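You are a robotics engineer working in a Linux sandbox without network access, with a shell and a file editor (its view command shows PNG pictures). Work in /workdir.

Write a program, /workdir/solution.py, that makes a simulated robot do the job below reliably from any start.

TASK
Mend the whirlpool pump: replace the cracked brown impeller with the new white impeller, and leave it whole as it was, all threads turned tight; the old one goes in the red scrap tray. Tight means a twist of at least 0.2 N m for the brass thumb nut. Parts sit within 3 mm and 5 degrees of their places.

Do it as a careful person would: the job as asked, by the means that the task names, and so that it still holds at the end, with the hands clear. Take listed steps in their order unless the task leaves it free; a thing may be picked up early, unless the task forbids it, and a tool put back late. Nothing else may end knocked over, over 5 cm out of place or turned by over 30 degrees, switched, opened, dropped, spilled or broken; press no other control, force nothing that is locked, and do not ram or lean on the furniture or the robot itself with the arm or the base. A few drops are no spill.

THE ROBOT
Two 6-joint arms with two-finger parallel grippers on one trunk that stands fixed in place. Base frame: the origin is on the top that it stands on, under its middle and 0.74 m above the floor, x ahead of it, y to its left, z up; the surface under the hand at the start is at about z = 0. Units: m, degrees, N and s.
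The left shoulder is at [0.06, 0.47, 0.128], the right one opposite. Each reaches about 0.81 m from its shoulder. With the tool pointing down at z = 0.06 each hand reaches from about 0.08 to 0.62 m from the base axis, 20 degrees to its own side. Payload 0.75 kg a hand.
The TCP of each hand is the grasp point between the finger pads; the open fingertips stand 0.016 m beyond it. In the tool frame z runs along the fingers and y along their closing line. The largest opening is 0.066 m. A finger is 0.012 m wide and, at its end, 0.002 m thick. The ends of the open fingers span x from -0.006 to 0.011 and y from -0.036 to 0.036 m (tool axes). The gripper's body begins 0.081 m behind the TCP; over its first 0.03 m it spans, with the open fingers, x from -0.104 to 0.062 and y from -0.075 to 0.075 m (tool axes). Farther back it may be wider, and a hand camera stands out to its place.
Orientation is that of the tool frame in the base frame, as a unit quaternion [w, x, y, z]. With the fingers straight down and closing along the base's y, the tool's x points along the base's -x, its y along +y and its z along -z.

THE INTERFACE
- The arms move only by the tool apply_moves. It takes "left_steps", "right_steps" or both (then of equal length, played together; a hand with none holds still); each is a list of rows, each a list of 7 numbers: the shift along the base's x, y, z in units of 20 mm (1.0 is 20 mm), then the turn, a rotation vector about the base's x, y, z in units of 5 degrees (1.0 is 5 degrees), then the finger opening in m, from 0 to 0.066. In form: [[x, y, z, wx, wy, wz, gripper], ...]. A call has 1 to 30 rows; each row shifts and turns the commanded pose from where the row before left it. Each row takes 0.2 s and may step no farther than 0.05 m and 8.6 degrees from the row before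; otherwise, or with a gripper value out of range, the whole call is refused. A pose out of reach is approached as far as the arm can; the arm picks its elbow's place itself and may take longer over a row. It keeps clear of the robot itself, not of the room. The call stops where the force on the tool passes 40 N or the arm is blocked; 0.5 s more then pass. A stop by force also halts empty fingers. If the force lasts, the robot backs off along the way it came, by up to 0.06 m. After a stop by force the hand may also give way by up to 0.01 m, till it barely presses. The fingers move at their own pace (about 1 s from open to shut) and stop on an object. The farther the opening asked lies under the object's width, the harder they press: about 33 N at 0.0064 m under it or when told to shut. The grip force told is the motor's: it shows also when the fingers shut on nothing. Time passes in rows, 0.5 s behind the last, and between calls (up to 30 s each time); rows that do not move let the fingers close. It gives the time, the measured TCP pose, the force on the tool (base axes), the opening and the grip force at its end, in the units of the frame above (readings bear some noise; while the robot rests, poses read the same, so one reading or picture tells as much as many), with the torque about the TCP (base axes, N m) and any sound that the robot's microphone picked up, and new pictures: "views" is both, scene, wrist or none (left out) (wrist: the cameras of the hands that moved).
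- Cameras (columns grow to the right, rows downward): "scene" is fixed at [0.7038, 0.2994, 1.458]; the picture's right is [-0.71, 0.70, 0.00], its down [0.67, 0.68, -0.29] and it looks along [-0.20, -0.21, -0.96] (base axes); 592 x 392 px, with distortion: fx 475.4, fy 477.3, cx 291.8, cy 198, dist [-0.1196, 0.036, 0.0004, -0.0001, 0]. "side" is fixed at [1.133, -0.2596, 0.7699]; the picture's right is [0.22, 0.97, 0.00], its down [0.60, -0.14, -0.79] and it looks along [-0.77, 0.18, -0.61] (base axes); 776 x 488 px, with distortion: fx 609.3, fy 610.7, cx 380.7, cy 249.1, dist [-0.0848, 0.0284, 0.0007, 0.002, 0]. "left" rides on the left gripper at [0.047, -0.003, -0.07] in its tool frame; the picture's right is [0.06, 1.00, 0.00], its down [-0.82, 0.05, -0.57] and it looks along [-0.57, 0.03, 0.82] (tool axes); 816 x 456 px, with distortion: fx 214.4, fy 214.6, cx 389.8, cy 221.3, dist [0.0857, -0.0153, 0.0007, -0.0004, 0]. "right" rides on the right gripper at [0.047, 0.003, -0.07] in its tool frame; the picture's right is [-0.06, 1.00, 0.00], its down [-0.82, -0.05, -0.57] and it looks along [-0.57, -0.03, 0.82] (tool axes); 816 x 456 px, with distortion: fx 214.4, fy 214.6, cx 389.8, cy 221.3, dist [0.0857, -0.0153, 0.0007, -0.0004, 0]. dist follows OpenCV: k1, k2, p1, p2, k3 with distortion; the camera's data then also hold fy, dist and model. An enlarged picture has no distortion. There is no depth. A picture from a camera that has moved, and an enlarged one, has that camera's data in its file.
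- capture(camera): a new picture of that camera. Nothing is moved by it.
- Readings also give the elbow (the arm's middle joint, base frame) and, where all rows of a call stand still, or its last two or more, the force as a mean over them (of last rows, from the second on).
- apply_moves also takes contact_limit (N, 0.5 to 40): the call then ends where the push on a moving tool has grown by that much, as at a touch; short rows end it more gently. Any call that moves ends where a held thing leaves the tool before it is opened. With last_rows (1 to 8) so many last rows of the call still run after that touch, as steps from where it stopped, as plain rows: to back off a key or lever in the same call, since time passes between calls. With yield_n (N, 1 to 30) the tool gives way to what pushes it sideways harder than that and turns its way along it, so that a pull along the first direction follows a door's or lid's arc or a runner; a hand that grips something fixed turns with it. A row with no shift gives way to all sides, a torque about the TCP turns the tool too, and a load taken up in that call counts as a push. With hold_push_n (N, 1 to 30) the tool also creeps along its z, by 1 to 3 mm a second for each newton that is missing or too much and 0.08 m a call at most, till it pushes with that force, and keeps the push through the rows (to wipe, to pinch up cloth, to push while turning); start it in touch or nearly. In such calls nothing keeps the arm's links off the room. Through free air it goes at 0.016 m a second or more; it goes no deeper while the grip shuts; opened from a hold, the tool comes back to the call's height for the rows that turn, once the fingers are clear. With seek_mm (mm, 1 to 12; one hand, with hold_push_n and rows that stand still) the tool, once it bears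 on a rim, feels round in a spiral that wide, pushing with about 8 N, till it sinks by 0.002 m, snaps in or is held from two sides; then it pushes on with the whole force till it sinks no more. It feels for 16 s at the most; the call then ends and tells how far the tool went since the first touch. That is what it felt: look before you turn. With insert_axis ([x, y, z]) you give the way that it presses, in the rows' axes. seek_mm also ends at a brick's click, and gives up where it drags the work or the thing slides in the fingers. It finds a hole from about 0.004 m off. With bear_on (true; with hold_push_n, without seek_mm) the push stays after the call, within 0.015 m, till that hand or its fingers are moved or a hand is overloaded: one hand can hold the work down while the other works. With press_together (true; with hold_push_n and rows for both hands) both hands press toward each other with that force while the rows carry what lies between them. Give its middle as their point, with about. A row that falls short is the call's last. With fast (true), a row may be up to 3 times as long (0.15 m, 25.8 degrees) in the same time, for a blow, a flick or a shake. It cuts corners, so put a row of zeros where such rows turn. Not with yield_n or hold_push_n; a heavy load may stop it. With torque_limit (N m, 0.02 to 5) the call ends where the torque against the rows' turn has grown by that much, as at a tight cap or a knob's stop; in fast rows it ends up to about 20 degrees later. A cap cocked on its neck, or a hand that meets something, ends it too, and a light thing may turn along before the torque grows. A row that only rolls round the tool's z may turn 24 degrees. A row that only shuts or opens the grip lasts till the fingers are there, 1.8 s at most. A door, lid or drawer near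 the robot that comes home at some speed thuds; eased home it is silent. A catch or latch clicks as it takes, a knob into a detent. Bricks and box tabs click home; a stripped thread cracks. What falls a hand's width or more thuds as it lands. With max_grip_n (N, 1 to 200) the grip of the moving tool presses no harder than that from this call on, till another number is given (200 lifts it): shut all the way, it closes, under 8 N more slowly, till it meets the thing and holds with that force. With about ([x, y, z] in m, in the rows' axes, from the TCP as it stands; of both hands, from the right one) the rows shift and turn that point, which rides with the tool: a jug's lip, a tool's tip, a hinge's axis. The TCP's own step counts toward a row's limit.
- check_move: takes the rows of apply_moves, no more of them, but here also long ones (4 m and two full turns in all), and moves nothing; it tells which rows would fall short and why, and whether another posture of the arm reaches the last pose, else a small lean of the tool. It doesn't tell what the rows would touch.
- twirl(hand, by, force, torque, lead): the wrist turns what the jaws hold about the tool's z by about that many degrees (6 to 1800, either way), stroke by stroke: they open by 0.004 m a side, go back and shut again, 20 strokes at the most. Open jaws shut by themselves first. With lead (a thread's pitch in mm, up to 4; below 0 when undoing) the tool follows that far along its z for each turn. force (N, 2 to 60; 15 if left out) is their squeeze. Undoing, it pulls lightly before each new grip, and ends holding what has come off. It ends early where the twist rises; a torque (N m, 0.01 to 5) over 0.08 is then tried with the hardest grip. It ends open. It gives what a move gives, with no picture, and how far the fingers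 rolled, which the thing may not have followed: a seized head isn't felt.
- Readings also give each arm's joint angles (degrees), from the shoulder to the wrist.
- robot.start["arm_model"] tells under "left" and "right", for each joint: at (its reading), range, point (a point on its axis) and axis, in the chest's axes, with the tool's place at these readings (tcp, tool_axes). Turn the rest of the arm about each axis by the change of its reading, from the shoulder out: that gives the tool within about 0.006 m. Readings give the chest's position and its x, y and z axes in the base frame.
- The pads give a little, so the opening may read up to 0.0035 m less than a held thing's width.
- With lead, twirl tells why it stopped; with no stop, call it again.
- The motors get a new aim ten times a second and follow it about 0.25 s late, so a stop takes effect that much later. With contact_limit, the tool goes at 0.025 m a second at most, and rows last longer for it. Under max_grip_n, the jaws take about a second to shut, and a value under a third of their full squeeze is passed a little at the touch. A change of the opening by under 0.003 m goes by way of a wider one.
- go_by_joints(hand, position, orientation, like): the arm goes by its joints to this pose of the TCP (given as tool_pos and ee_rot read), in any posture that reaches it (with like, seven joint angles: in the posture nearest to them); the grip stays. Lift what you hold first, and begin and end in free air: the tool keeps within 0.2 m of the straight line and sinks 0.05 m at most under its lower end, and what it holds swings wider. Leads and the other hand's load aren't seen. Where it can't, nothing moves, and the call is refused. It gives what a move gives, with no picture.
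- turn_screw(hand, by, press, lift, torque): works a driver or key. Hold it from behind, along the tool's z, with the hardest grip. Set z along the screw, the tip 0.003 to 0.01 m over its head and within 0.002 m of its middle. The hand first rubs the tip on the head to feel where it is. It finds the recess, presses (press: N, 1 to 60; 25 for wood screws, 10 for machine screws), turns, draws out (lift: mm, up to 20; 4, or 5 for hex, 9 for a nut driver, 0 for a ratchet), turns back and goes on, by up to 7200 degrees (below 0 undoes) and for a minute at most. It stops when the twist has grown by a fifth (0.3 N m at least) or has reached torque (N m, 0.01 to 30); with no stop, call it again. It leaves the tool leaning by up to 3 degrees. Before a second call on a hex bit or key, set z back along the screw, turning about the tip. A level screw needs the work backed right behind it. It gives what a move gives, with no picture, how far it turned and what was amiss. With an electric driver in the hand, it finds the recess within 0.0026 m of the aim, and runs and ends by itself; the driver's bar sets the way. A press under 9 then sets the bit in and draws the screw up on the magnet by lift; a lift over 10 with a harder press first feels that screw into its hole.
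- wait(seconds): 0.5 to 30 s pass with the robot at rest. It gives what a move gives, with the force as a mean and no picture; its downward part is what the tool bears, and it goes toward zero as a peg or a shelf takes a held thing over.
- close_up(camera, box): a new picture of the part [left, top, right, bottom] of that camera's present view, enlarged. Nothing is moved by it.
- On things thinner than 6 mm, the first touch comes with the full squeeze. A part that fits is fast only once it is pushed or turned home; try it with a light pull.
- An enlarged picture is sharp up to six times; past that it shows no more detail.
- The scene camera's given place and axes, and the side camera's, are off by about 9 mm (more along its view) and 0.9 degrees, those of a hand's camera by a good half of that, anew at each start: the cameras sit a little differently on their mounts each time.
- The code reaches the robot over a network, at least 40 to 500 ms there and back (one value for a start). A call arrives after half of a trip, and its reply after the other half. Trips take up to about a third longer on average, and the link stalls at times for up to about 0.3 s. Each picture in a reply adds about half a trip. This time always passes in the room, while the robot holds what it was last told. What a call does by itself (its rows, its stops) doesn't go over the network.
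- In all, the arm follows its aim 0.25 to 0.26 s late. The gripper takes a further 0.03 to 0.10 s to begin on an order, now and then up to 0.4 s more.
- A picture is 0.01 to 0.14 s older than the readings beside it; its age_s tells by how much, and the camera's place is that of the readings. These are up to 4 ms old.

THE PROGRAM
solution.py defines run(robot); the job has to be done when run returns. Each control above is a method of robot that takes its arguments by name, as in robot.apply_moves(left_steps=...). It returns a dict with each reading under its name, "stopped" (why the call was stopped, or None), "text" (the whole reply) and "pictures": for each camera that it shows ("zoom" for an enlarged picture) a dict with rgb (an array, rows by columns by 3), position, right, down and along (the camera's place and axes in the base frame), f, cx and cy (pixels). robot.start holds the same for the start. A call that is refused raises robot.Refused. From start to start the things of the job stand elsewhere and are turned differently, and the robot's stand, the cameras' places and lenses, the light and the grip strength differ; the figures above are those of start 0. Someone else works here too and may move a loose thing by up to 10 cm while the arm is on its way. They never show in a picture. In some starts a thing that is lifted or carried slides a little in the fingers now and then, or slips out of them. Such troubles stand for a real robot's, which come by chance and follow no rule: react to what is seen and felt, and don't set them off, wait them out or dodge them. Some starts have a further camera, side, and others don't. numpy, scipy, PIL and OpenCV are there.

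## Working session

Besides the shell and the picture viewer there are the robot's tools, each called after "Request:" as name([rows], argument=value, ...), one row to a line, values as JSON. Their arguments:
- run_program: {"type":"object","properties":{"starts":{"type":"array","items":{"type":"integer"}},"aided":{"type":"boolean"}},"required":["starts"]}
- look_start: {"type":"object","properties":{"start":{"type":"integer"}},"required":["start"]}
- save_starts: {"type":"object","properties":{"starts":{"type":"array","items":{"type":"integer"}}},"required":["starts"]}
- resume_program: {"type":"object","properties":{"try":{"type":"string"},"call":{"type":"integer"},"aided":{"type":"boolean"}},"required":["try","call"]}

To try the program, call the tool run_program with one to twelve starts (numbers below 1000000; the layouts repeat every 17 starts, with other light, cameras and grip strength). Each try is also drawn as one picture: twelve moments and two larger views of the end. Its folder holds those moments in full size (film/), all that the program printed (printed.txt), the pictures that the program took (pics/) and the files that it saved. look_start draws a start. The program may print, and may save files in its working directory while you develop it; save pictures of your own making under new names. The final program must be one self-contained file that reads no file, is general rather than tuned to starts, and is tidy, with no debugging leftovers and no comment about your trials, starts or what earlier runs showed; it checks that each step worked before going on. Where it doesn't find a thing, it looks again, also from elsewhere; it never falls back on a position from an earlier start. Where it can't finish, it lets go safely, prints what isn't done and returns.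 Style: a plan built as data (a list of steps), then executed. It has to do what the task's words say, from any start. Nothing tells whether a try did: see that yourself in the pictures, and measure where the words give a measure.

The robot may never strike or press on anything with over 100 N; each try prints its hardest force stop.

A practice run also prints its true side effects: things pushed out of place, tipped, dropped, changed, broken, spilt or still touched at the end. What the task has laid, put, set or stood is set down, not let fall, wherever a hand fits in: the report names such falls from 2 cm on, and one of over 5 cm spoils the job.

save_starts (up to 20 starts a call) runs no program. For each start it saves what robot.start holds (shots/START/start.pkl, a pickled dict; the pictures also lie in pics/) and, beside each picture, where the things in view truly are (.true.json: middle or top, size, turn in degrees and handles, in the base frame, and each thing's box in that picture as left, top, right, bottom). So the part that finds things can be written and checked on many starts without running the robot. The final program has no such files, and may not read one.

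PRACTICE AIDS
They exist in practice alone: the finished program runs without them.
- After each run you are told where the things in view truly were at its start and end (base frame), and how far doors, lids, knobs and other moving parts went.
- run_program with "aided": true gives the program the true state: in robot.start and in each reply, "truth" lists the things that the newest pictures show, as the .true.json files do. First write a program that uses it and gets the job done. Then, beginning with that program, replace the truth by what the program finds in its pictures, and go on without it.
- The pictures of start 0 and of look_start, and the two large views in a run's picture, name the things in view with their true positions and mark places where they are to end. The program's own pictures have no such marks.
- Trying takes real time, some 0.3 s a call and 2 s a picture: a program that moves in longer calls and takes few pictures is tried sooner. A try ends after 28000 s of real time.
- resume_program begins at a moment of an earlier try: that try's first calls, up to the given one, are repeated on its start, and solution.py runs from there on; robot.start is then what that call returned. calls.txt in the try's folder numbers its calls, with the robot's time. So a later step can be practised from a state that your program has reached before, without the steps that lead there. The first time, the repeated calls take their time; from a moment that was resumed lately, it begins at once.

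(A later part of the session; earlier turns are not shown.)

View /workdir/runs/043_start1030/film.png

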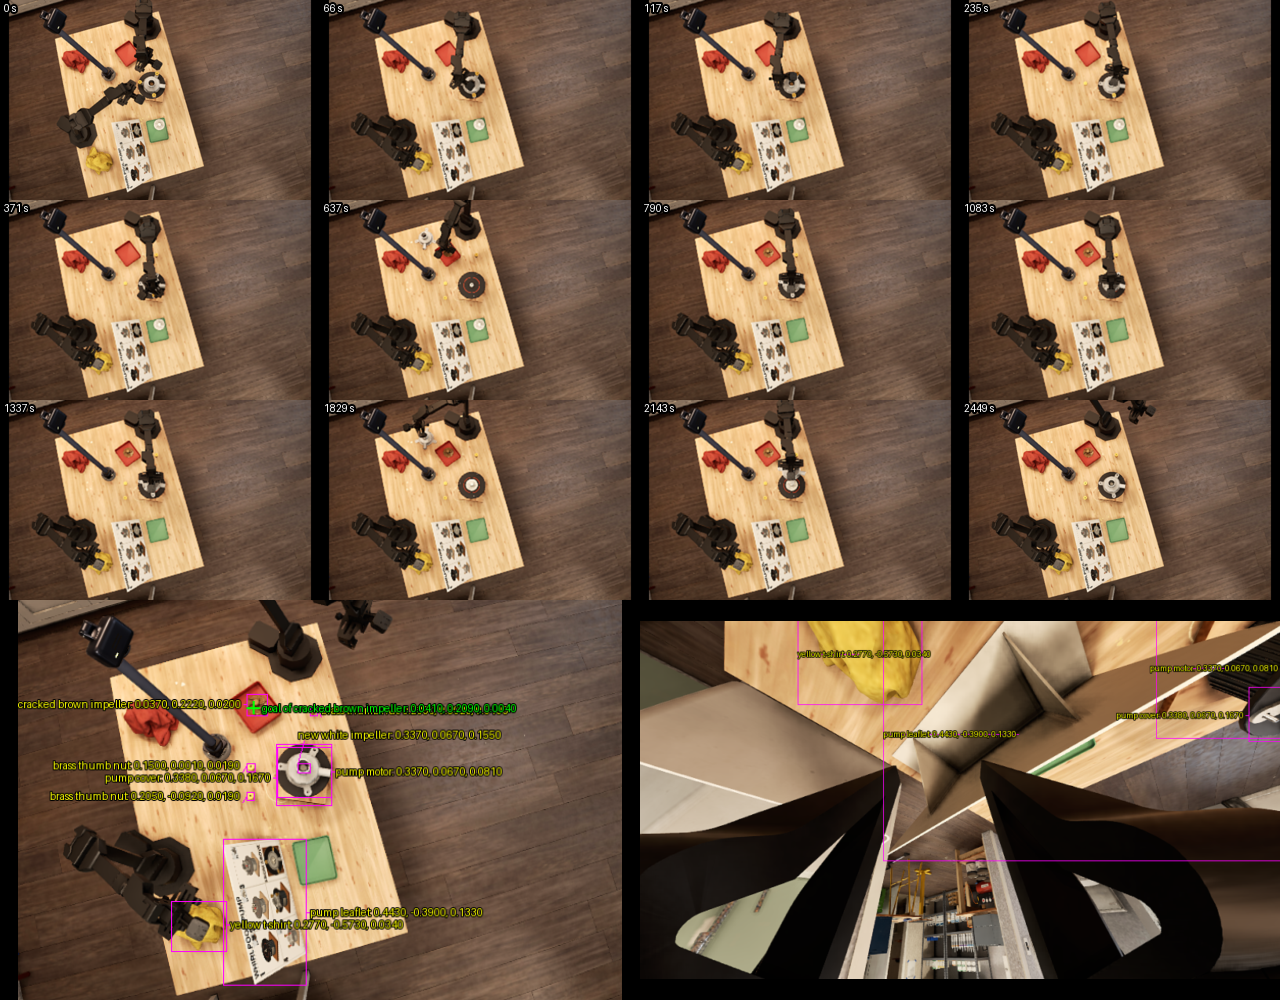

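```bash
cd /workdir && md5sum solution.py && (dmesg 2>/dev/null | tail -20); cat /sys/fs/cgroup/memory.events 2>/dev/null; cat /sys/fs/cgroup/memory.max 2>/dev/null; cat /sys/fs/cgroup/memory.peak 2>/dev/null; free -m; ls runs | tail -20; cat runs/043_start1030/printed.txt
```

```text
82d4740f5ecf8c6b8492fecbb5e1d220  solution.py
               total        used        free      shared  buff/cache   available
Mem:            3984         281        3768          13         116        3702
Swap:              0           0           0
040_start1017
041_start1003
041_start1004
041_start1006
041_start1007
041_start1010
041_start1011
041_start1012
043_start1005
043_start1014
043_start1015
043_start1016
043_start1018
043_start1019
043_start1020
043_start1025
043_start1030
043_start1034
043_start1043
043_start1060
find the pump and the things round it
unscrew the first nut and lay it aside
unscrew the second nut and lay it aside
unscrew the third nut and lay it aside
lift the cover off and lay it aside
pull the brown impeller off and put it in the red tray
push the white impeller onto the shaft
  the white impeller is not where it should be
put the cover back
  the cover does not go on
  the cover does not go on
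  the cover does not sit right
  the cover does not go on
  the cover does not sit right
  the cover does not go on
  the cover does not sit right
  the cover does not go on
  the cover does not go on
  the cover does not sit right
Not done: put the cover back; screw the first nut on tight; screw the second nut on tight; screw the third nut on tight; take the hands away
```

```bash
cd /workdir && cat src/b_fit.py
```

```text
# ---------------------------------------------------------------- pictures

WOOD = np.array([0.19, 0.34, 5.25])


class View:
    """One picture with its lens and the pose that the robot tells for its camera."""

    def __init__(self, picture):
        self.rgb = np.asarray(picture["rgb"])
        self.size = np.array(self.rgb.shape[1::-1])
        self.focal = np.array([picture["f"], picture.get("fy", picture["f"])], float)
        self.centre = np.array([picture["cx"], picture["cy"]], float)
        self.dist = np.asarray(picture.get("dist", np.zeros(5)), float)
        u, _, vt = np.linalg.svd(np.column_stack([picture[k] for k in ("right", "down", "along")]))
        self.pose = pose(picture["position"], u @ vt)
        self.smooth = cv2.GaussianBlur(self.rgb.astype(np.float32), (0, 0), 0.8)
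        self.hidden = np.zeros(self.rgb.shape[:2], np.uint8)
        self.maps = {}

    def project(self, points):
        """Pixels of points in the camera's frame; what the lens can't see lands far outside."""
        points = np.asarray(points, float)
        xy = points[..., :2] / np.maximum(points[..., 2:], 1e-3)
        x, y = np.moveaxis(np.clip(xy, -3, 3), -1, 0)
        k1, k2, p1, p2, k3 = self.dist
        r2 = np.minimum(x * x + y * y, 4.5)
        gain = 1 + r2 * (k1 + r2 * (k2 + r2 * k3))
        skew = np.stack([2 * p1 * x * y + p2 * (r2 + 2 * x * x), p1 * (r2 + 2 * y * y) + 2 * p2 * x * y], -1)
        return (xy * gain[..., None] + skew) * self.focal + self.centre

    def rays(self, pixels):
        """Directions of pixels in the camera's frame, at unit depth."""
        pixels = np.asarray(pixels, float)
        rays = np.concatenate([(pixels - self.centre) / self.focal, np.ones(pixels.shape[:-1] + (1,))], -1)
        for _ in range(12):
            rays[..., :2] -= 0.8 * (self.project(rays) - pixels) / self.focal
        return rays

    def shows(self, pixels, margin=3):
        inside = np.all((pixels > margin) & (pixels < self.size - 1 - margin), -1)
        spot = np.where(inside[..., None], pixels, 0).round().astype(int)
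        return inside & (self.hidden[spot[..., 1], spot[..., 0]] == 0)

    def edge_maps(self, blur):
        """For 16 directions of brightening, then 16 of either sign: how near such an edge runs, from 0 to 1."""
        if blur not in self.maps:
            dx, dy = (cv2.Sobel(self.smooth, cv2.CV_32F, i, 1 - i, scale=0.125) for i in (1, 0))
            channel = np.argmax(dx * dx + dy * dy, 2)[..., None]
            sign = np.sign(np.take_along_axis(dx, channel, 2)[..., 0] * dx.sum(2)
                           + np.take_along_axis(dy, channel, 2)[..., 0] * dy.sum(2))
            dx, dy = (np.take_along_axis(d, channel, 2)[..., 0] * sign for d in (dx, dy))
            strength = np.hypot(dx, dy) / (0.6 + self.smooth.mean(2) / 250) * (self.hidden == 0)
            worth, angle = strength ** 2 / (strength ** 2 + 64), np.arctan2(dy, dx)
            disc = cv2.getStructuringElement(cv2.MORPH_ELLIPSE, (2 * blur + 1,) * 2)
            maps = [worth * np.maximum(np.cos(angle - k * np.pi / 8), 0) ** 12 for k in range(16)]
            maps = [cv2.GaussianBlur(cv2.dilate(m.astype(np.float32), disc), (0, 0), 0.6 * blur) for m in maps]
            self.maps[blur] = np.array(maps + [np.maximum(maps[k], maps[k - 8]) for k in range(16)])
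        return self.maps[blur]

    @cached_property
    def tints(self):
        """Masks of the colours that matter, judged against the colour of the table's wood."""
        logs = np.log(self.smooth + 8)
        tone = np.dstack([logs[..., 0] - logs[..., 1], logs[..., 1] - logs[..., 2], logs[..., 1]])
        wood = WOOD
        for spread in (0.2, 0.12, 0.09, 0.09):
            likely = np.all(np.abs(tone - wood) < (spread, spread, 2.2 * spread), 2)
            wood = np.median(tone[likely], 0) if likely.mean() > 0.03 else wood
        red, yellow, light = np.moveaxis(tone - wood, 2, 0)
        tints = dict(wood=(np.abs(red) < 0.14) & (yellow > -0.13) & (yellow < 0.22) & (light > -0.27),
                     pale=(yellow < -0.06 - wood[1] / 4) & (red < 0) & (red > -0.16 - wood[1] / 4) & (light > -0.65),
                     red=(red > 0.27) & (logs[..., 0] > wood[2] - 1.0),
                     brass=(yellow > 0.22) & (red < 0.4 * yellow) & (red > -0.25) & (light > -1.4),
                     dark=logs[..., 0] < wood[2] - 0.45)
        span = np.ones((int(self.focal[0] / 25),) * 2, np.uint8)
        tints["paper"] = cv2.morphologyEx(tints["pale"].astype(np.uint8), cv2.MORPH_CLOSE, span) > 0
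        rough = cv2.morphologyEx(logs[..., 0], cv2.MORPH_GRADIENT, np.ones((5, 5), np.uint8))
        tints["plain red"] = tints["red"] & (rough < 0.08)
        return tints

    def yellowness(self):
        """A copy that shows only how yellow things are, so that brass stands out whatever it mirrors."""
        view, logs = copy(self), np.log(self.smooth + 8)
        view.smooth, view.maps = np.dstack([120 * (logs[..., 1] - logs[..., 2])] * 3), {}
        return view

    def changed_spots(self, before):
        """The pixels at which this picture differs from an earlier one of the same camera, the clearest first."""
        now, then = (np.log(view.smooth + 12) for view in (self, before))
        now -= np.median(now - then, (0, 1))
        near = np.ones((3, 3), np.uint8)
        gaps = excess(now - cv2.dilate(then, near)) + excess(cv2.erode(then, near) - now)
        gaps = cv2.GaussianBlur(gaps.max(2), (0, 0), 2.5) * (self.hidden == 0)
        rows, columns = np.nonzero((gaps >= cv2.dilate(gaps, np.ones((25, 25), np.uint8))) & (gaps > 0.03))
        return np.column_stack([columns, rows])[np.argsort(-gaps[rows, columns])]

    def read_off(self, mask, points):
        """For points of the camera's frame: which are seen and lie in the mask, and which are seen at all."""
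        pixels = self.project(points)
        seen = self.shows(pixels, 1) & (points[..., 2] > 0.02)
        spot = np.where(seen[..., None], pixels, 0).round().astype(int)
        return seen & mask[spot[..., 1], spot[..., 0]], seen

    def hide(self, points):
        """Masks what lies behind the hull of these points of the camera's frame."""
        if np.all(points[:, 2] < 0.3 * lengths(points)):
            return
        hull = [cv2.convexHull(np.clip(self.project(points), -20000, 20000).astype(np.int32))]
        cv2.fillPoly(self.hidden, hull, 1)
        cv2.polylines(self.hidden, hull, True, 1, int(3 + 0.02 * self.focal[0]))
        self.maps = {}

    def sample(self, pixels):
        spots = np.asarray(pixels, np.float32)
        return cv2.remap(self.smooth, spots[..., 0], spots[..., 1], cv2.INTER_LINEAR, borderMode=cv2.BORDER_REPLICATE)


# ---------------------------------------------------------------- shapes and their edges

FORM_ERROR = 0.3 * MM


class Lathe:
    """A turned body. Its profile lists (radius, height, mark) in mm, up the outside and in over the top.

    Marks: "o" an edge only where it is an outline, "e" also where both of its faces show, "x" never.
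    A further "+" or "-" tells that the picture gets brighter or darker away from the axis.
    """

    def __init__(self, profile, place=np.eye(4), facets=0, arc=None):
        self.profile, self.place, self.facets, self.arc = profile, place, facets, arc
        self.points = np.array([p[:2] for p in profile], float) * MM
        self.middle = carry(place, [0, 0, self.points[:, 1].mean()])
        step = np.diff(self.points, axis=0)
        normals = np.column_stack([step[:, 1], -step[:, 0]]) / np.hypot(*step.T)[:, None]
        self.normals = np.vstack([[0, -1], normals, [0, 1]])
        slim = np.cos(np.pi / facets) if facets else 1.0
        self.drums = [(min(a[0], b[0]) * slim, a[1], b[1]) for a, b in zip(self.points, self.points[1:])
                      if b[1] > a[1]]

    def moved(self, place):
        return Lathe(self.profile, place @ self.place, self.facets, self.arc)

    def edges(self, eye):
        """Rows of point, tangent, point just clear of the surface, brightness step and whether it shows."""
        eye = carry(inverse(self.place), eye)
        rows = []
        for i, ((r, z), (_, _, mark)) in enumerate(zip(self.points, self.profile)):
            sign = ("+" in mark) - ("-" in mark)
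            if "x" not in mark:
                rows.append(self._ring(eye, r, z, self.normals[i], self.normals[i + 1], mark, sign))
            if i and z - self.points[i - 1, 1] > 4 * MM and r == self.points[i - 1, 0]:
                rows.append(self._wall(eye, r, self.points[i - 1, 1], z, sign))
        if not rows:
            return np.zeros((0, 11))
        rows = np.vstack(rows)
        rows[:, 0:3] = carry(self.place, rows[:, 0:3])
        rows[:, 3:6] = rows[:, 3:6] @ self.place[:3, :3].T
        rows[:, 6:9] = carry(self.place, rows[:, 6:9])
        return rows

    def _ring(self, eye, r, z, below, above, mark, sign):
        count = 24 * int(np.clip(round(r / (8 * MM)) + 1, 1, 6))
        angle = (np.arange(count) + 0.5) * 2 * np.pi / count
        facing, radius = angle, np.full(count, r)
        if self.facets:
            pitch = 2 * np.pi / self.facets
            facing = (np.floor(angle / pitch) + 0.5) * pitch
            radius = r * np.cos(pitch / 2) / np.cos(angle - facing)
        out = np.column_stack([np.cos(facing), np.sin(facing), np.zeros(count)])
        points = np.column_stack([radius * np.cos(angle), radius * np.sin(angle), np.full(count, z)])
        sight = eye - points
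        sight /= np.linalg.norm(sight, axis=1)[:, None]
        faces = [n[0] * out + n[1] * UP for n in (below, above)]
        lit = [np.sum(face * sight, 1) for face in faces]
        shows = (np.maximum(*lit) > 0) if "e" in mark else (lit[0] * lit[1] < 0)
        if self.arc:
            shows &= np.abs(wrap(np.degrees(angle))) <= self.arc
        clear = points + 0.8 * MM * (faces[0] + faces[1])
        return np.column_stack([points, np.cross(UP, out), clear, np.full(count, sign), shows])

    @staticmethod
    def _wall(eye, r, low, high, sign):
        heights = np.linspace(low + MM, high - MM, 12)
        spread = np.degrees(np.arccos(min(1.0, r / max(norm(eye[:2]), 1e-6))))
        rows = []
        for side in (-1, 1):
            out = heading(bearing(eye) + side * spread)
            points = r * out + heights[:, None] * UP
            rows.append(np.column_stack([points, np.tile(side * UP, (12, 1)), points + 0.8 * MM * out,
                                         np.full(12, sign), np.full(12, spread > 25)]))
        return np.vstack(rows)

    def blocks(self, points, eye):
        """Which of the sight lines from the points to the eye pass through this body."""
        back = inverse(self.place)
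        start = carry(back, points)
        way = carry(back, eye) - start
        a = np.sum(way[:, :2] ** 2, 1) + 1e-12
        middle = -np.sum(way[:, :2] * start[:, :2], 1) / a
        miss = np.sum((start[:, :2] + middle[:, None] * way[:, :2]) ** 2, 1)
        rise = np.where(np.abs(way[:, 2]) < 1e-9, 1e-9, way[:, 2])
        blocked = np.zeros(len(start), bool)
        for r, low, high in self.drums:
            half = np.sqrt(np.maximum(r * r - miss, 0) / a)
            t0, t1 = (low - start[:, 2]) / rise, (high - start[:, 2]) / rise
            enter = np.maximum(np.maximum(middle - half, np.minimum(t0, t1)), 0)
            blocked |= enter < np.minimum(middle + half, np.maximum(t0, t1))
        return blocked


class Ridge:
    """A straight edge between two points (mm). With a sign of 1 it is brighter on its right hand in the picture."""

    drums = ()

    def __init__(self, start, end, count, sign=0):
        self.ends, self.count, self.sign = np.array([start, end], float) * MM, count, sign
        self.middle = self.ends.mean(0)

    def moved(self, place):
        return Ridge(*carry(place, self.ends) / MM, self.count, self.sign)

    def edges(self, eye):
        points = np.linspace(*self.ends, self.count + 2)[1:-1]
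        rest = np.ones((self.count, 1))
        return np.hstack([points, rest * unit(self.ends[1] - self.ends[0]), points, rest * self.sign, rest])


def moved(shape, place):
    return [body.moved(place) for body in shape]


def outline(shape, eye):
    """The edge rows of a shape, with those marked as not showing that it hides itself."""
    rows = np.vstack([body.edges(eye) for body in shape])
    for body in shape:
        if body.drums:
            seen = np.flatnonzero(rows[:, 10])
            rows[seen[body.blocks(rows[seen, 6:9], eye)], 10] = 0
    return rows


def trace(view, rows, at):
    """Pixels and picture normals (pointing away from the body's axis) of edge rows, and which of them show."""
    points = carry(at, rows[:, :3])
    pixels = view.project(points)
    along = view.project(points + 1e-4 * rows[:, 3:6] @ at[:3, :3].T) - pixels
    normals = np.column_stack([-along[:, 1], along[:, 0]]) / (np.hypot(*along.T)[:, None] + 1e-12)
    return pixels, normals, (rows[:, 10] > 0) & (points[:, 2] > 0.01) & view.shows(pixels)


def match_edges(view, pixels, normals, signs, reach):
    """For each model point: the offset along its normal to the likeliest picture edge, and that edge's worth."""
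    half = int(np.ceil(2.5 * reach)) + 2
    offsets = np.arange(-half, half + 1.0)
    line = pixels[:, None] + offsets[None, :, None] * normals[:, None]
    across = np.column_stack([normals[:, 1], -normals[:, 0]])[:, None]
    colours = sum(view.sample(line + k * across) for k in (-1.5, 0, 1.5)) / 3
    slope = (colours[:, 2:] - colours[:, :-2]) / 2
    strength = np.sqrt(np.mean(slope ** 2, 2)) / (0.6 + colours[:, 1:-1].mean(2) / 250)
    strength *= slope.sum(2) * signs[:, None] >= 0
    before, here, after = strength[:, :-2], strength[:, 1:-1], strength[:, 2:]
    peaks = (here >= before) & (here > after) & (here > 2.0) & view.shows(line[:, 2:-2], 1)
    place = offsets[2:-2] + 0.5 * (before - after) / np.minimum(before - 2 * here + after, -1e-6) * peaks
    worth = peaks * here / (here + 10.0)
    best = np.argmax(worth * np.exp(-0.5 * (place / reach) ** 2), 1)
    index = np.arange(len(pixels))
    return place[index, best], worth[index, best]


def nudge(at, step, pivot):
    """A pose turned (degrees) about a pivot of its own frame and shifted (mm), both in its own axes."""
    spin = turn(step[3:])
    return at @ pose(pivot - spin @ pivot + step[:3] * MM, spin)


def fit_shape(views, shape, guess, slack, reaches=(6, 4, 3, 2, 1.5, 1, 1)):
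    """The pose of a shape in the camera's frame that lays its edges on those of the views.

    slack gives how far the guess may be off: three shifts (mm) and three turns (degrees) in the shape's axes.
    Returns the pose, the share of the edges in view that were matched, and how many those are.
    """
    pivot = np.mean([body.middle for body in shape], 0)
    state, slack = np.zeros(6), np.maximum(slack, 1e-3)
    share, count = 0.0, 0
    for reach in reaches:
        at = nudge(guess, state, pivot)
        rows = outline(shape, inverse(at)[:3, 3])
        slopes, gaps, worths, widths = [], [], [], []
        for view in views:
            pixels, normals, seen = trace(view, rows, at)
            if seen.sum() < 5:
                continue
            pixels, normals, points = pixels[seen], normals[seen], rows[seen, :3]
            width = max(reach, FORM_ERROR * view.focal[0] / np.median(carry(at, points)[:, 2]))
            gap, worth = match_edges(view, pixels, normals, rows[seen, 9], width)
            moves = [view.project(carry(nudge(guess, state + 0.01 * e, pivot), points)) - pixels for e in np.eye(6)]
            slopes.append(np.column_stack([np.sum(m * normals, 1) / 0.01 for m in moves]))
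            gaps.append(gap)
            worths.append(worth)
            widths.append(np.full(len(gap), width))
        if not gaps:
            return at, 0.0, 0
        slopes, gaps, worths, widths = map(np.concatenate, (slopes, gaps, worths, widths))
        step = np.zeros(6)
        for _ in range(4):
            rest = gaps - slopes @ step
            weights = 0.15 * worths / widths ** 2 / (1 + (rest / (0.7 * widths)) ** 2) ** 2
            step = np.linalg.solve(slopes.T @ (weights[:, None] * slopes) + np.diag(slack ** -2.0),
                                   slopes.T @ (weights * gaps) - state / slack ** 2)
        state += step
        hits = np.minimum(worths / 0.35, 1) * np.exp(-0.5 * ((gaps - slopes @ step) / widths) ** 2)
        share, count = float(hits.mean()), len(gaps)
    return nudge(guess, state, pivot), share, count


def search_shape(view, shape, guesses, plane, span, blur, keep):
    """The best few poses among the guesses, each shifted by up to span (m) along the x and y axes of plane."""
    maps, found = view.edge_maps(blur), []
    for guess in guesses:
        rows = outline(shape, inverse(guess)[:3, 3])
        rows = rows[rows[:, 10] > 0]
        rows = rows[np.linspace(0, len(rows) - 1, min(len(rows), 220)).astype(int)]
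        _, normals, _ = trace(view, rows, guess)
        bins = np.round(np.arctan2(normals[:, 1], normals[:, 0]) * 8 / np.pi).astype(int)
        bins = np.where(rows[:, 9] == 0, bins % 16 + 16, (bins + 8 * (rows[:, 9] < 0)) % 16)
        points = carry(guess, rows[:, :3])
        pitch = 1.2 * blur * max(np.median(points[:, 2]), 0.05) / view.focal[0]
        shifts = grid(np.zeros(3), span, pitch) @ plane[:3, :3].T
        pixels = view.project(points + shifts[:, :, None])
        seen = view.shows(pixels)
        spot = np.where(seen[..., None], pixels, 0).round().astype(int)
        score = np.where(seen, maps[bins, spot[..., 1], spot[..., 0]], 0.25).mean(2).astype(np.float32)
        for j, i in np.argwhere(score >= cv2.dilate(score, np.ones((5, 5), np.uint8))):
            found.append((score[j, i], shifted(guess, shifts[j, i])))
    found.sort(key=lambda item: -item[0])
    return [at for _, at in found[:keep]]


def find_shape(views, shape, guesses, plane, span, slack, blur=3, keep=4):
    """Searches for a shape in the first view and fits it to all; gives the pose of the best match."""
    fits = []
    for at in search_shape(views[0], shape, guesses, plane, span, blur, keep):
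        at, _, _ = fit_shape(views[:1], shape, at, slack, [blur * k for k in (2.5, 2, 1.5, 1.2, 1)])
        fits.append(fit_shape(views, shape, at, slack, (6, 4, 2, 1.5, 1, 1) if views[1:] else (2, 1.5, 1, 1)))
    return max(fits, key=lambda fit: (fit[1] - 0.25) * np.sqrt(fit[2]))[0]


def search_pattern(view, camera, pattern, middle, span, pitch, yaws=(0,), allowed=lambda spots: 1):
    """The score and the upright pose with which a pattern of colours fits best at the allowed spots round the middle.

    A pattern lists (points in mm, tint, whether they show it).
    """
    def scores(spots, yaw):
        total = 0
        for points, tint, wanted in pattern:
            placed = carry(inverse(camera), spots)[..., None, :] + points * MM @ (camera[:3, :3].T @ turn(UP * yaw)).T
            hits, seen = view.read_off(view.tints[tint], placed)
            right = (hits if wanted else seen & ~hits).sum(-1)
            total = total + (right + 0.6 * (~seen).sum(-1)) / len(points)
        return total / len(pattern) * allowed(spots)

    found, spots, step = [], grid(middle, span, pitch), np.ptp(yaws[:2])
    coarse = np.array([scores(spots, yaw) for yaw in yaws])
    best = coarse.max(0)
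    for _ in range(8):
        j, i = np.unravel_index(best.argmax(), best.shape)
        spot, yaw = spots[j, i], yaws[coarse[:, j, i].argmax()]
        for scale in (1, 1, 0.5):
            near = grid(spot, pitch * scale, pitch * scale / 3).reshape(-1, 3)
            turns = np.unique(yaw + step * scale * np.linspace(-1, 1, 5))
            fine = np.array([scores(near, yaw) for yaw in turns])
            k, n = np.nonzero(fine >= fine.max() - 0.01)
            spot, yaw = near[n].mean(0), turns[k].mean()
        found.append((fine.max(), upright(spot, yaw)))
        best[max(j - 2, 0):j + 3, max(i - 2, 0):i + 3] = -1
    return max(found, key=lambda item: item[0])
```

```bash
cd /workdir && cat src/g_job.py
```

```text
# ---------------------------------------------------------------- handling

# The torques (N m) at which a nut counts as seated, as safely tight, and as fully tight.
SEATED, TIGHT_ENOUGH, TIGHT = 0.13, 0.27, 0.36
# The tries to get a part on, in steps of its play: ahead of the hand, to its left, and round the pump's axis.
FEELING = [(0, 0, 0), (0, 0, 1), (0, 0, -1), (1, 0, 0), (-1, 0, 0), (0, 1, 0), (0, -1, 0), (0, 0, 2), (0, 0, -2),
           (1, 0, 1), (-1, 0, -1), (1, 0, -1), (-1, 0, 1), (2, 0, 0), (-2, 0, 0)]


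class Strokes:
    """The turning of a nut by a hand that only rolls its wrist, to and fro between two angles.

    Fingers that roll on round a nut which stands still work their way off it, so the last turn goes step by step.
    Loosening and tightening are done about the roll at which a leaning hand sits square on the nut, and last for
    more than one facet of its head, since the pads hold well only on a flat.
    """

    def __init__(self, arm, nut, first, last):
        self.arm, self.nut, self.first, self.last, self.roll = arm, nut, first, last, first
        self.way, self.sweep = np.sign(last - first), abs(last - first)
        self.count = int(np.ceil(200 / self.sweep))
        self.firm = np.clip(0, min(first, last) + 15, max(first, last) - 15) + self.way * np.arange(-18, 19, 3)
        self.wave, self.idle = np.outer(UP, [5, 0, 5]) * MM, [0.05]

    def miss(self, tool):
        """The way from a tool's pads to the nut's axis, at the height that keeps the fingertips above the cover."""
        return self.nut.middle + UP * 3 * MM - grip_of(tool)[0]

    def lead(self, roll):
        """How far the aim has to lie beyond the hand. That is a wave of the roll, which is learnt on the way."""
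        return np.clip(self.wave @ (heading(roll) + UP), -6 * MM, np.array([6, 6, 20]) * MM)

    def steps(self, end, size):
        return np.linspace(self.roll, end, int(np.ceil(abs(end - self.roll) / size)) + 1)[1:]

    def move(self, opening, shift, rolls):
        turns, self.roll = np.subtract([self.roll, *rolls], self.roll), rolls[-1]
        self.arm.send([opening, *shifted(rolled(self.arm.aim, turns), shift)])

    def glide(self, *rolls):
        """Rolls the open hand round the nut through these angles."""
        self.move(STROKE_GAP, self.miss(self.arm.aim) + self.lead(rolls[-1]), rolls)
        self.wave += 0.4 * np.outer(np.clip(self.miss(self.arm.tool), -8 * MM, 8 * MM), heading(self.roll) + UP)

    def regrip(self, end):
        for roll in self.steps(end, 69):
            self.glide(roll)

    def centre(self):
        """Centres the open hand on the nut, for one that grips it off its middle drags the pump along."""
        for _ in range(4):
            miss = self.miss(self.arm.tool)
            if norm(miss[:2]) < 1.5 * MM and abs(miss[2]) < 4 * MM:
                return
            self.glide(self.roll + 20 * self.way, self.roll)
        if norm(self.miss(self.arm.tool)[:2]) > 4 * MM:
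            raise Trouble(f"the fingers do not stay round {self.nut.name}")

    def bearing_down(self, end):
        """The drop of the aim with which a hand that grips here lifts the nut nowhere on its way to an angle."""
        return (self.arm.aim - self.arm.read)[2, 3] - min(self.lead(self.roll)[2], self.lead(end)[2])

    def turn(self, rolls, drop=0.0):
        """Rolls the shut hand through these angles; gives the torque beyond that of a nut which runs freely."""
        self.move(SHUT, -UP * drop, rolls)
        if self.arm.width < 0.018:
            raise Trouble("the fingers have no nut between them")
        return self.arm.torque - np.clip(np.median(self.idle), 0, 0.1)

    def spin(self, press, most=np.inf):
        """Runs the nut most of the way round, but by so many degrees at most; gives the degrees."""
        turned = 0.0
        while turned < min(most, 200):
            sweep = np.clip(most - turned, 30, self.sweep)
            end, turned = self.first + self.way * sweep, turned + sweep
            self.centre()
            self.turn(self.steps(end, 23), self.bearing_down(end) + press)
            self.idle.append(self.arm.torque)
            self.regrip(self.first)
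        return turned

    def loosen(self):
        self.regrip(self.firm[0])
        self.centre()
        self.turn(self.firm[2::2])
        self.regrip(self.first)

    def run_home(self):
        """Turns the nut most of the way round, unless it meets its seat before; tells whether it does."""
        for _ in range(self.count):
            self.centre()
            self.turn([self.first], self.bearing_down(self.last))
            seated = any(self.turn([roll]) > SEATED for roll in self.steps(self.last, 23))
            self.regrip(self.first)
            if seated:
                return True
        return False

    def draw_tight(self):
        """Turns on in small steps till the torque is high, and gives its peak. If that is enough, the hand stays."""
        self.regrip(self.firm[0])
        self.centre()
        peak = 0.0
        for roll in self.firm:
            peak = max(peak, self.turn([roll]))
            if peak > TIGHT:
                break
        if peak < TIGHT_ENOUGH:
            self.regrip(self.first)
        return peak


class Job(Bench):
    """The steps of the repair. Each can be taken up again from wherever a trouble has left it."""

    def approach(self, arm, part, facing):
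        """Brings the open hand over a part and measures it; tells whether it is about where it was, and in reach."""
        self.prepare(arm)
        planned, arm.opening = part.at, part.opening
        self.go(arm, shifted(facing, part.middle + UP * part.rise))
        if part.on_pump is not None:
            self.see_pump(arm, part, 0.03)
        else:
            self.see_part(arm, part, 0.03)
            if not arm.levelled and tilt_of(part.at) < 10:
                part.at = arm.level(part.at)
        hover = shifted(facing, part.middle + UP * (part.rise - 0.018))
        return norm((part.at - planned)[:2, 3]) < 0.025 and np.isfinite(arm.strain(hover))

    def hover(self, arm, part, facing):
        """Holds the fingertips just above a part, exactly over it."""
        for _ in range(4):
            arm.settle(shifted(facing, part.middle + UP * (part.rise - 0.018)))
            self.see_part(arm, part)
            if norm((grip_of(arm.tool)[0] - part.middle)[:2]) < 1.5 * MM:
                return

    def straddle(self, arm, part, facing):
        """Sets the open fingers round a part, coming straight down."""
        for _ in range(3):
            self.hover(arm, part, facing)
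            for share in (0.6, 1):
                arm.rise(share * min((part.middle - grip_of(arm.tool)[0])[2], 0))
            self.see_part(arm, part)
            miss = grip_of(arm.tool)[0] - part.middle
            if norm(miss[:2]) < 3 * MM:
                return
            arm.rise(part.rise)
            if miss[2] > 8 * MM:
                break
        raise Trouble(f"the fingers do not get round {part.name}")

    def choose_grip(self, part, goals):
        """The arm and facing to take a part with: for one of the goals if possible, else to lay it better."""
        if part.lost:
            self.locate(part)
        grips = [(*self.room.best_grip(part, goals, self.arm), part.endwise)
                 for part.endwise in (False, True)[:1 + (60 < tilt_of(part.at) < 120)]]
        _, arm, facing, part.endwise = min(grips, key=lambda grip: grip[0])
        if not arm:
            part.lost = part.on_pump is None
            raise Trouble(f"no arm can take {part.name}")
        return arm, facing

    def preview(self, arm, cover, facing, goals):
        """Measures the pump from the pose in which the hand will bring the cover, and then see little of it."""
        grasp = cover.grasp(shifted(facing, cover.middle))
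        cost, goal = self.room.best_goal(arm, cover, grasp, goals)
        if np.isfinite(cost) and goal[2, 3] > DECK / 2:
            self.prepare(arm)
            arm.opening, tool = cover.opening, shifted(goal, UP * 0.04) @ inverse(grasp)
            self.go(arm, tool)
            arm.settle(tool, tries=1)
            self.see_pump(arm, span=0.03)

    def pick(self, part, goals):
        """Takes up a part, if possible in a grip that suits one of the goals."""
        for _ in range(3):
            arm, facing = self.choose_grip(part, goals)
            if part.name == LID:
                self.preview(arm, part, facing, goals)
            if self.approach(arm, part, facing):
                break
        part.tried += (facing,)
        self.straddle(arm, part, facing)
        arm.send([SHUT])
        if abs(arm.width - part.width) > 0.005:
            raise Trouble(f"the fingers did not close on {part.name}")
        gripped, mounted, part.on_pump = arm.aim, part.on_pump, None
        arm.load, arm.grasp = part, part.grasp(arm.tool)
        if mounted is not None:
            rest = NUT_LOOSE if part.shape is NUT else part.seat[2, 3]
            held_back = not arm.pull(0.009, 24)
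            if held_back or self.see_pump(arm, part)[2, 3] < rest + 2.5 * MM:
                arm.send(between(arm.aim, gripped, 0.01))
                part.on_pump, part.thread = mounted, 400 * (held_back or len(part.tried) > 1)
                self.let_go(arm)
                raise Trouble(f"{part.name} does not come off")
        part.tried = ()
        arm.rise(part.rise - (0.015 if mounted is not None else 0))

    def let_go(self, arm):
        """Takes the load off the hand, opens it and draws it up."""
        part, arm.load = arm.load, None
        arm.send([pose(arm.leading(arm.tool)[:3, 3], arm.aim[:3, :3]), part.opening])
        arm.rise(part.rise)

    def bring_over(self, arm, goals):
        """Holds the part in the hand over the best of the goals; gives that goal and the hand camera's pictures."""
        part = arm.load
        cost, goal = self.room.best_goal(arm, part, arm.grasp, goals)
        if not np.isfinite(cost):
            raise Trouble(f"there is no room to put {part.name} down")
        self.go(arm, shifted(goal, UP * part.rise) @ inverse(arm.grasp))
        views = arm.look()
        self.see_load(arm, views)
        return goal, views

    def put_down(self, arm, goals):
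        """Sets the held part down at the best of the goals and sees that it is there."""
        part = arm.load
        goal, _ = self.bring_over(arm, goals)
        arm.follow(between(arm.as_true(arm.aim), shifted(goal, UP * 0.008) @ inverse(arm.grasp), 0.012))
        arm.note_lag()
        if not arm.press(0.033, 4, 3 * MM):
            raise Trouble(f"nothing bears {part.name}")
        self.let_go(arm)
        if tilt_of(goal) < 15:
            self.see_part(arm, part, 0.012)
        else:
            self.locate(part)

    def cost(self, arm, goals):
        return self.room.best_goal(arm, arm.load, arm.grasp, goals)[0]

    def set_aside(self, arm):
        """Sets the held part down on the table."""
        self.put_down(arm, min(self.room.ways_aside(arm.load), key=lambda goals: self.cost(arm, goals)))

    def fetch(self, part, goals):
        """Gives an arm that holds the part so that it can reach one of the goals; regrips on the table if need be."""
        for _ in range(12):
            arm = self.laden
            if not arm:
                self.pick(part, goals)
                continue
            self.see_load(arm, arm.look())
            if arm.load is part and np.isfinite(self.cost(arm, goals)):
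                return arm
            self.set_aside(arm)
        raise Trouble(f"{part.name} can't be brought where it belongs")

    def align(self, part, place, tolerance):
        """Holds the part in the hand at a pose of the pump's frame."""
        arm = self.arm
        for _ in range(4):
            arm.settle(self.room.pump @ place @ inverse(arm.grasp), tolerance, 4)
            miss = (self.see_pump(arm, part) - place)[:3, 3]
            if norm(miss[:2]) < tolerance and abs(miss[2]) < 3 * MM:
                return

    def slip_on(self, part, tip, rest, force, play):
        """Lowers a part over its studs or its shaft, from their tip to where it rests, and leaves it there.

        Where it meets the tip instead, it feels round in steps of the play that it has.
        """
        room = self.room
        arm = self.fetch(part, room.seats(part))
        _, goal = room.best_goal(arm, part, arm.grasp, room.seats(part))
        seat = shifted(inverse(room.pump) @ goal, -UP * part.seat[2, 3])
        self.go(arm, room.pump @ shifted(seat, UP * (tip + 0.03)) @ inverse(arm.grasp))
        self.see_pump(arm, part, 0.03)
        for ahead, left, round_about in FEELING:
            yaw = grip_of(inverse(room.pump) @ arm.tool)[1]
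            place = shifted(seat, play * (ahead * heading(yaw) + left * heading(yaw + 90)) + UP * (tip + 0.0065))
            self.align(part, upright((0, 0, 0), round_about * play / MM) @ place, play / 2)
            arm.rise(-2.5 * MM)
            arm.press(tip - rest + 0.02, force)
            height = self.see_pump(arm, part)[2, 3]
            if height < tip - 0.003 and height > rest + 0.002:
                arm.press(height - rest + 0.005, force / 2)
                height = self.see_pump(arm, part)[2, 3]
            if height < rest + 0.004:
                part.on_pump = shifted(seat, UP * rest)
                self.let_go(arm)
                return
            arm.rise(tip - height + 0.03)
        raise Trouble(f"{part.name} does not go on")

    def check_seat(self, part):
        """Sees that a part sits in its place on the pump."""
        seen = inverse(part.on_pump) @ self.see_pump(self.arm, part)
        if norm(seen[:3, 3]) > 2.2 * MM or tilt_of(seen) > 3.5 or abs(yaw_of(seen)) > 4:
            part.on_pump = part.on_pump @ seen
            raise Trouble(f"{part.name} does not sit right")

    def set_round(self, nut, way):
        """Sets the open fingers round a nut, ready to turn it counterclockwise (1) or clockwise (-1)."""
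        for _ in range(3):
            arm, facing, *rolls = self.room.stance(nut)
            first, last = rolls[::way]
            facing, = rolled(facing, [first])
            if self.approach(arm, nut, facing):
                break
        self.straddle(arm, nut, facing)
        return Strokes(arm, nut, first, last)

    def gauge(self, nut):
        """Measures a nut between the open fingers; gives how high it is screwed."""
        self.see_part(self.arm, nut, 0.006)
        return nut.on_pump[2, 3]

    def unscrew(self, nut):
        """Turns a nut till it is off its thread, and keeps it down on its stud. The last stroke is a whole one."""
        strokes = self.set_round(nut, 1)
        height = nut.on_pump[2, 3]
        for count in range(24):
            if count % 4 == 0 and height < NUT_LOOSE - 4 * MM:
                strokes.loosen()
            odd = nut.thread % strokes.sweep
            nut.thread -= strokes.spin(3 * MM * (height > NUT_LOOSE - 3 * MM), odd or nut.thread)
            height = self.gauge(nut)
            if height < NUT_LOOSE - 2 * MM:
                nut.thread = max(nut.thread, 360)
            if nut.thread <= 0:
                break
        self.leave(nut)

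    def tighten(self, nut):
        """Starts a nut on its thread, runs it down to its seat and draws it tight."""
        strokes = self.set_round(nut, -1)
        height, free, torque = nut.on_pump[2, 3], THREAD - 200, 0.0
        for _ in range(20):
            seated = False
            if height > NUT_TIGHT + 1.7 * MM and free > 0:
                free -= strokes.spin(5 * MM * (height > NUT_LOOSE - 1.5 * MM), free)
            else:
                seated = strokes.run_home()
            height = self.gauge(nut)
            torque = strokes.draw_tight() if seated else 0.0
            if torque >= TIGHT_ENOUGH:
                break
        self.leave(nut)
        height = self.see_pump(strokes.arm, nut, 0.008)[2, 3]
        if torque < TIGHT_ENOUGH or height > NUT_TIGHT + 2.5 * MM:
            nut.thread = 400 + (NUT_LOOSE - height) / MM * 400
            raise Trouble(f"{nut.name} does not screw down")
        print(f"  {nut.name} is tight at {torque:.2f} N m")

    def leave(self, nut):
        self.arm.send([nut.opening])
        self.arm.rise(nut.rise)

    # ---- the steps of the plan

    def lay_aside(self, name):
        part = self.parts[name]
        if part.on_pump is not None and part.thread > 0 and part.shape is NUT:
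            self.unscrew(part)
        if not self.laden:
            self.pick(part, self.room.spots(part))
        self.see_load(self.arm, self.arm.look())
        self.set_aside(self.arm)

    def scrap(self, name):
        part, room = self.parts[name], self.room
        self.fetch(part, room.in_tray())
        self.find_tray()
        arm = self.fetch(part, room.in_tray())
        _, views = self.bring_over(arm, room.in_tray())
        self.measure_tray(arm, views)
        self.put_down(arm, room.in_tray())
        self.find_tray()
        if norm((part.at - room.tray)[:2, 3]) > 0.045 or tilt_of(part.at) > 12:
            raise Trouble(f"{name} does not lie in the tray")

    def fit_impeller(self, name):
        part = self.parts[name]
        self.slip_on(part, SHAFT_TIP, part.seat[2, 3], 20, 1.4 * MM)
        self.check_seat(part)

    def fit_cover(self, name):
        part = self.parts[name]
        self.slip_on(part, STUD_TIP, 0.0, 8, 1.8 * MM)
        self.check_seat(part)

    def screw_on(self, name):
        nut = self.parts[name]
        if nut.on_pump is not None and nut.thread > 0:
            self.unscrew(nut)
        if nut.on_pump is None:
            self.slip_on(nut, STUD_TIP, NUT_LOOSE, 8, 0.9 * MM)
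        self.tighten(nut)

    # ---- after a trouble

    def recover(self):
        """Frees the hand from whatever it touches, and finds the pump again if that is lost."""
        arm = self.arm
        if arm:
            if not arm.load:
                arm.send([min(max(arm.width + 0.015, 0.045), OPEN)])
            arm.rise(0.045)
            if arm.load and (arm.load.name == LID or not self.pump_measured):
                self.set_aside(arm)
        if self.room.pump is not None and not self.pump_measured:
            self.find_pump()

    def give_up(self):
        """Sets down what is still held, and takes the hands away."""
        if self.laden:
            self.set_aside(self.laden)
        self.withdraw()
```

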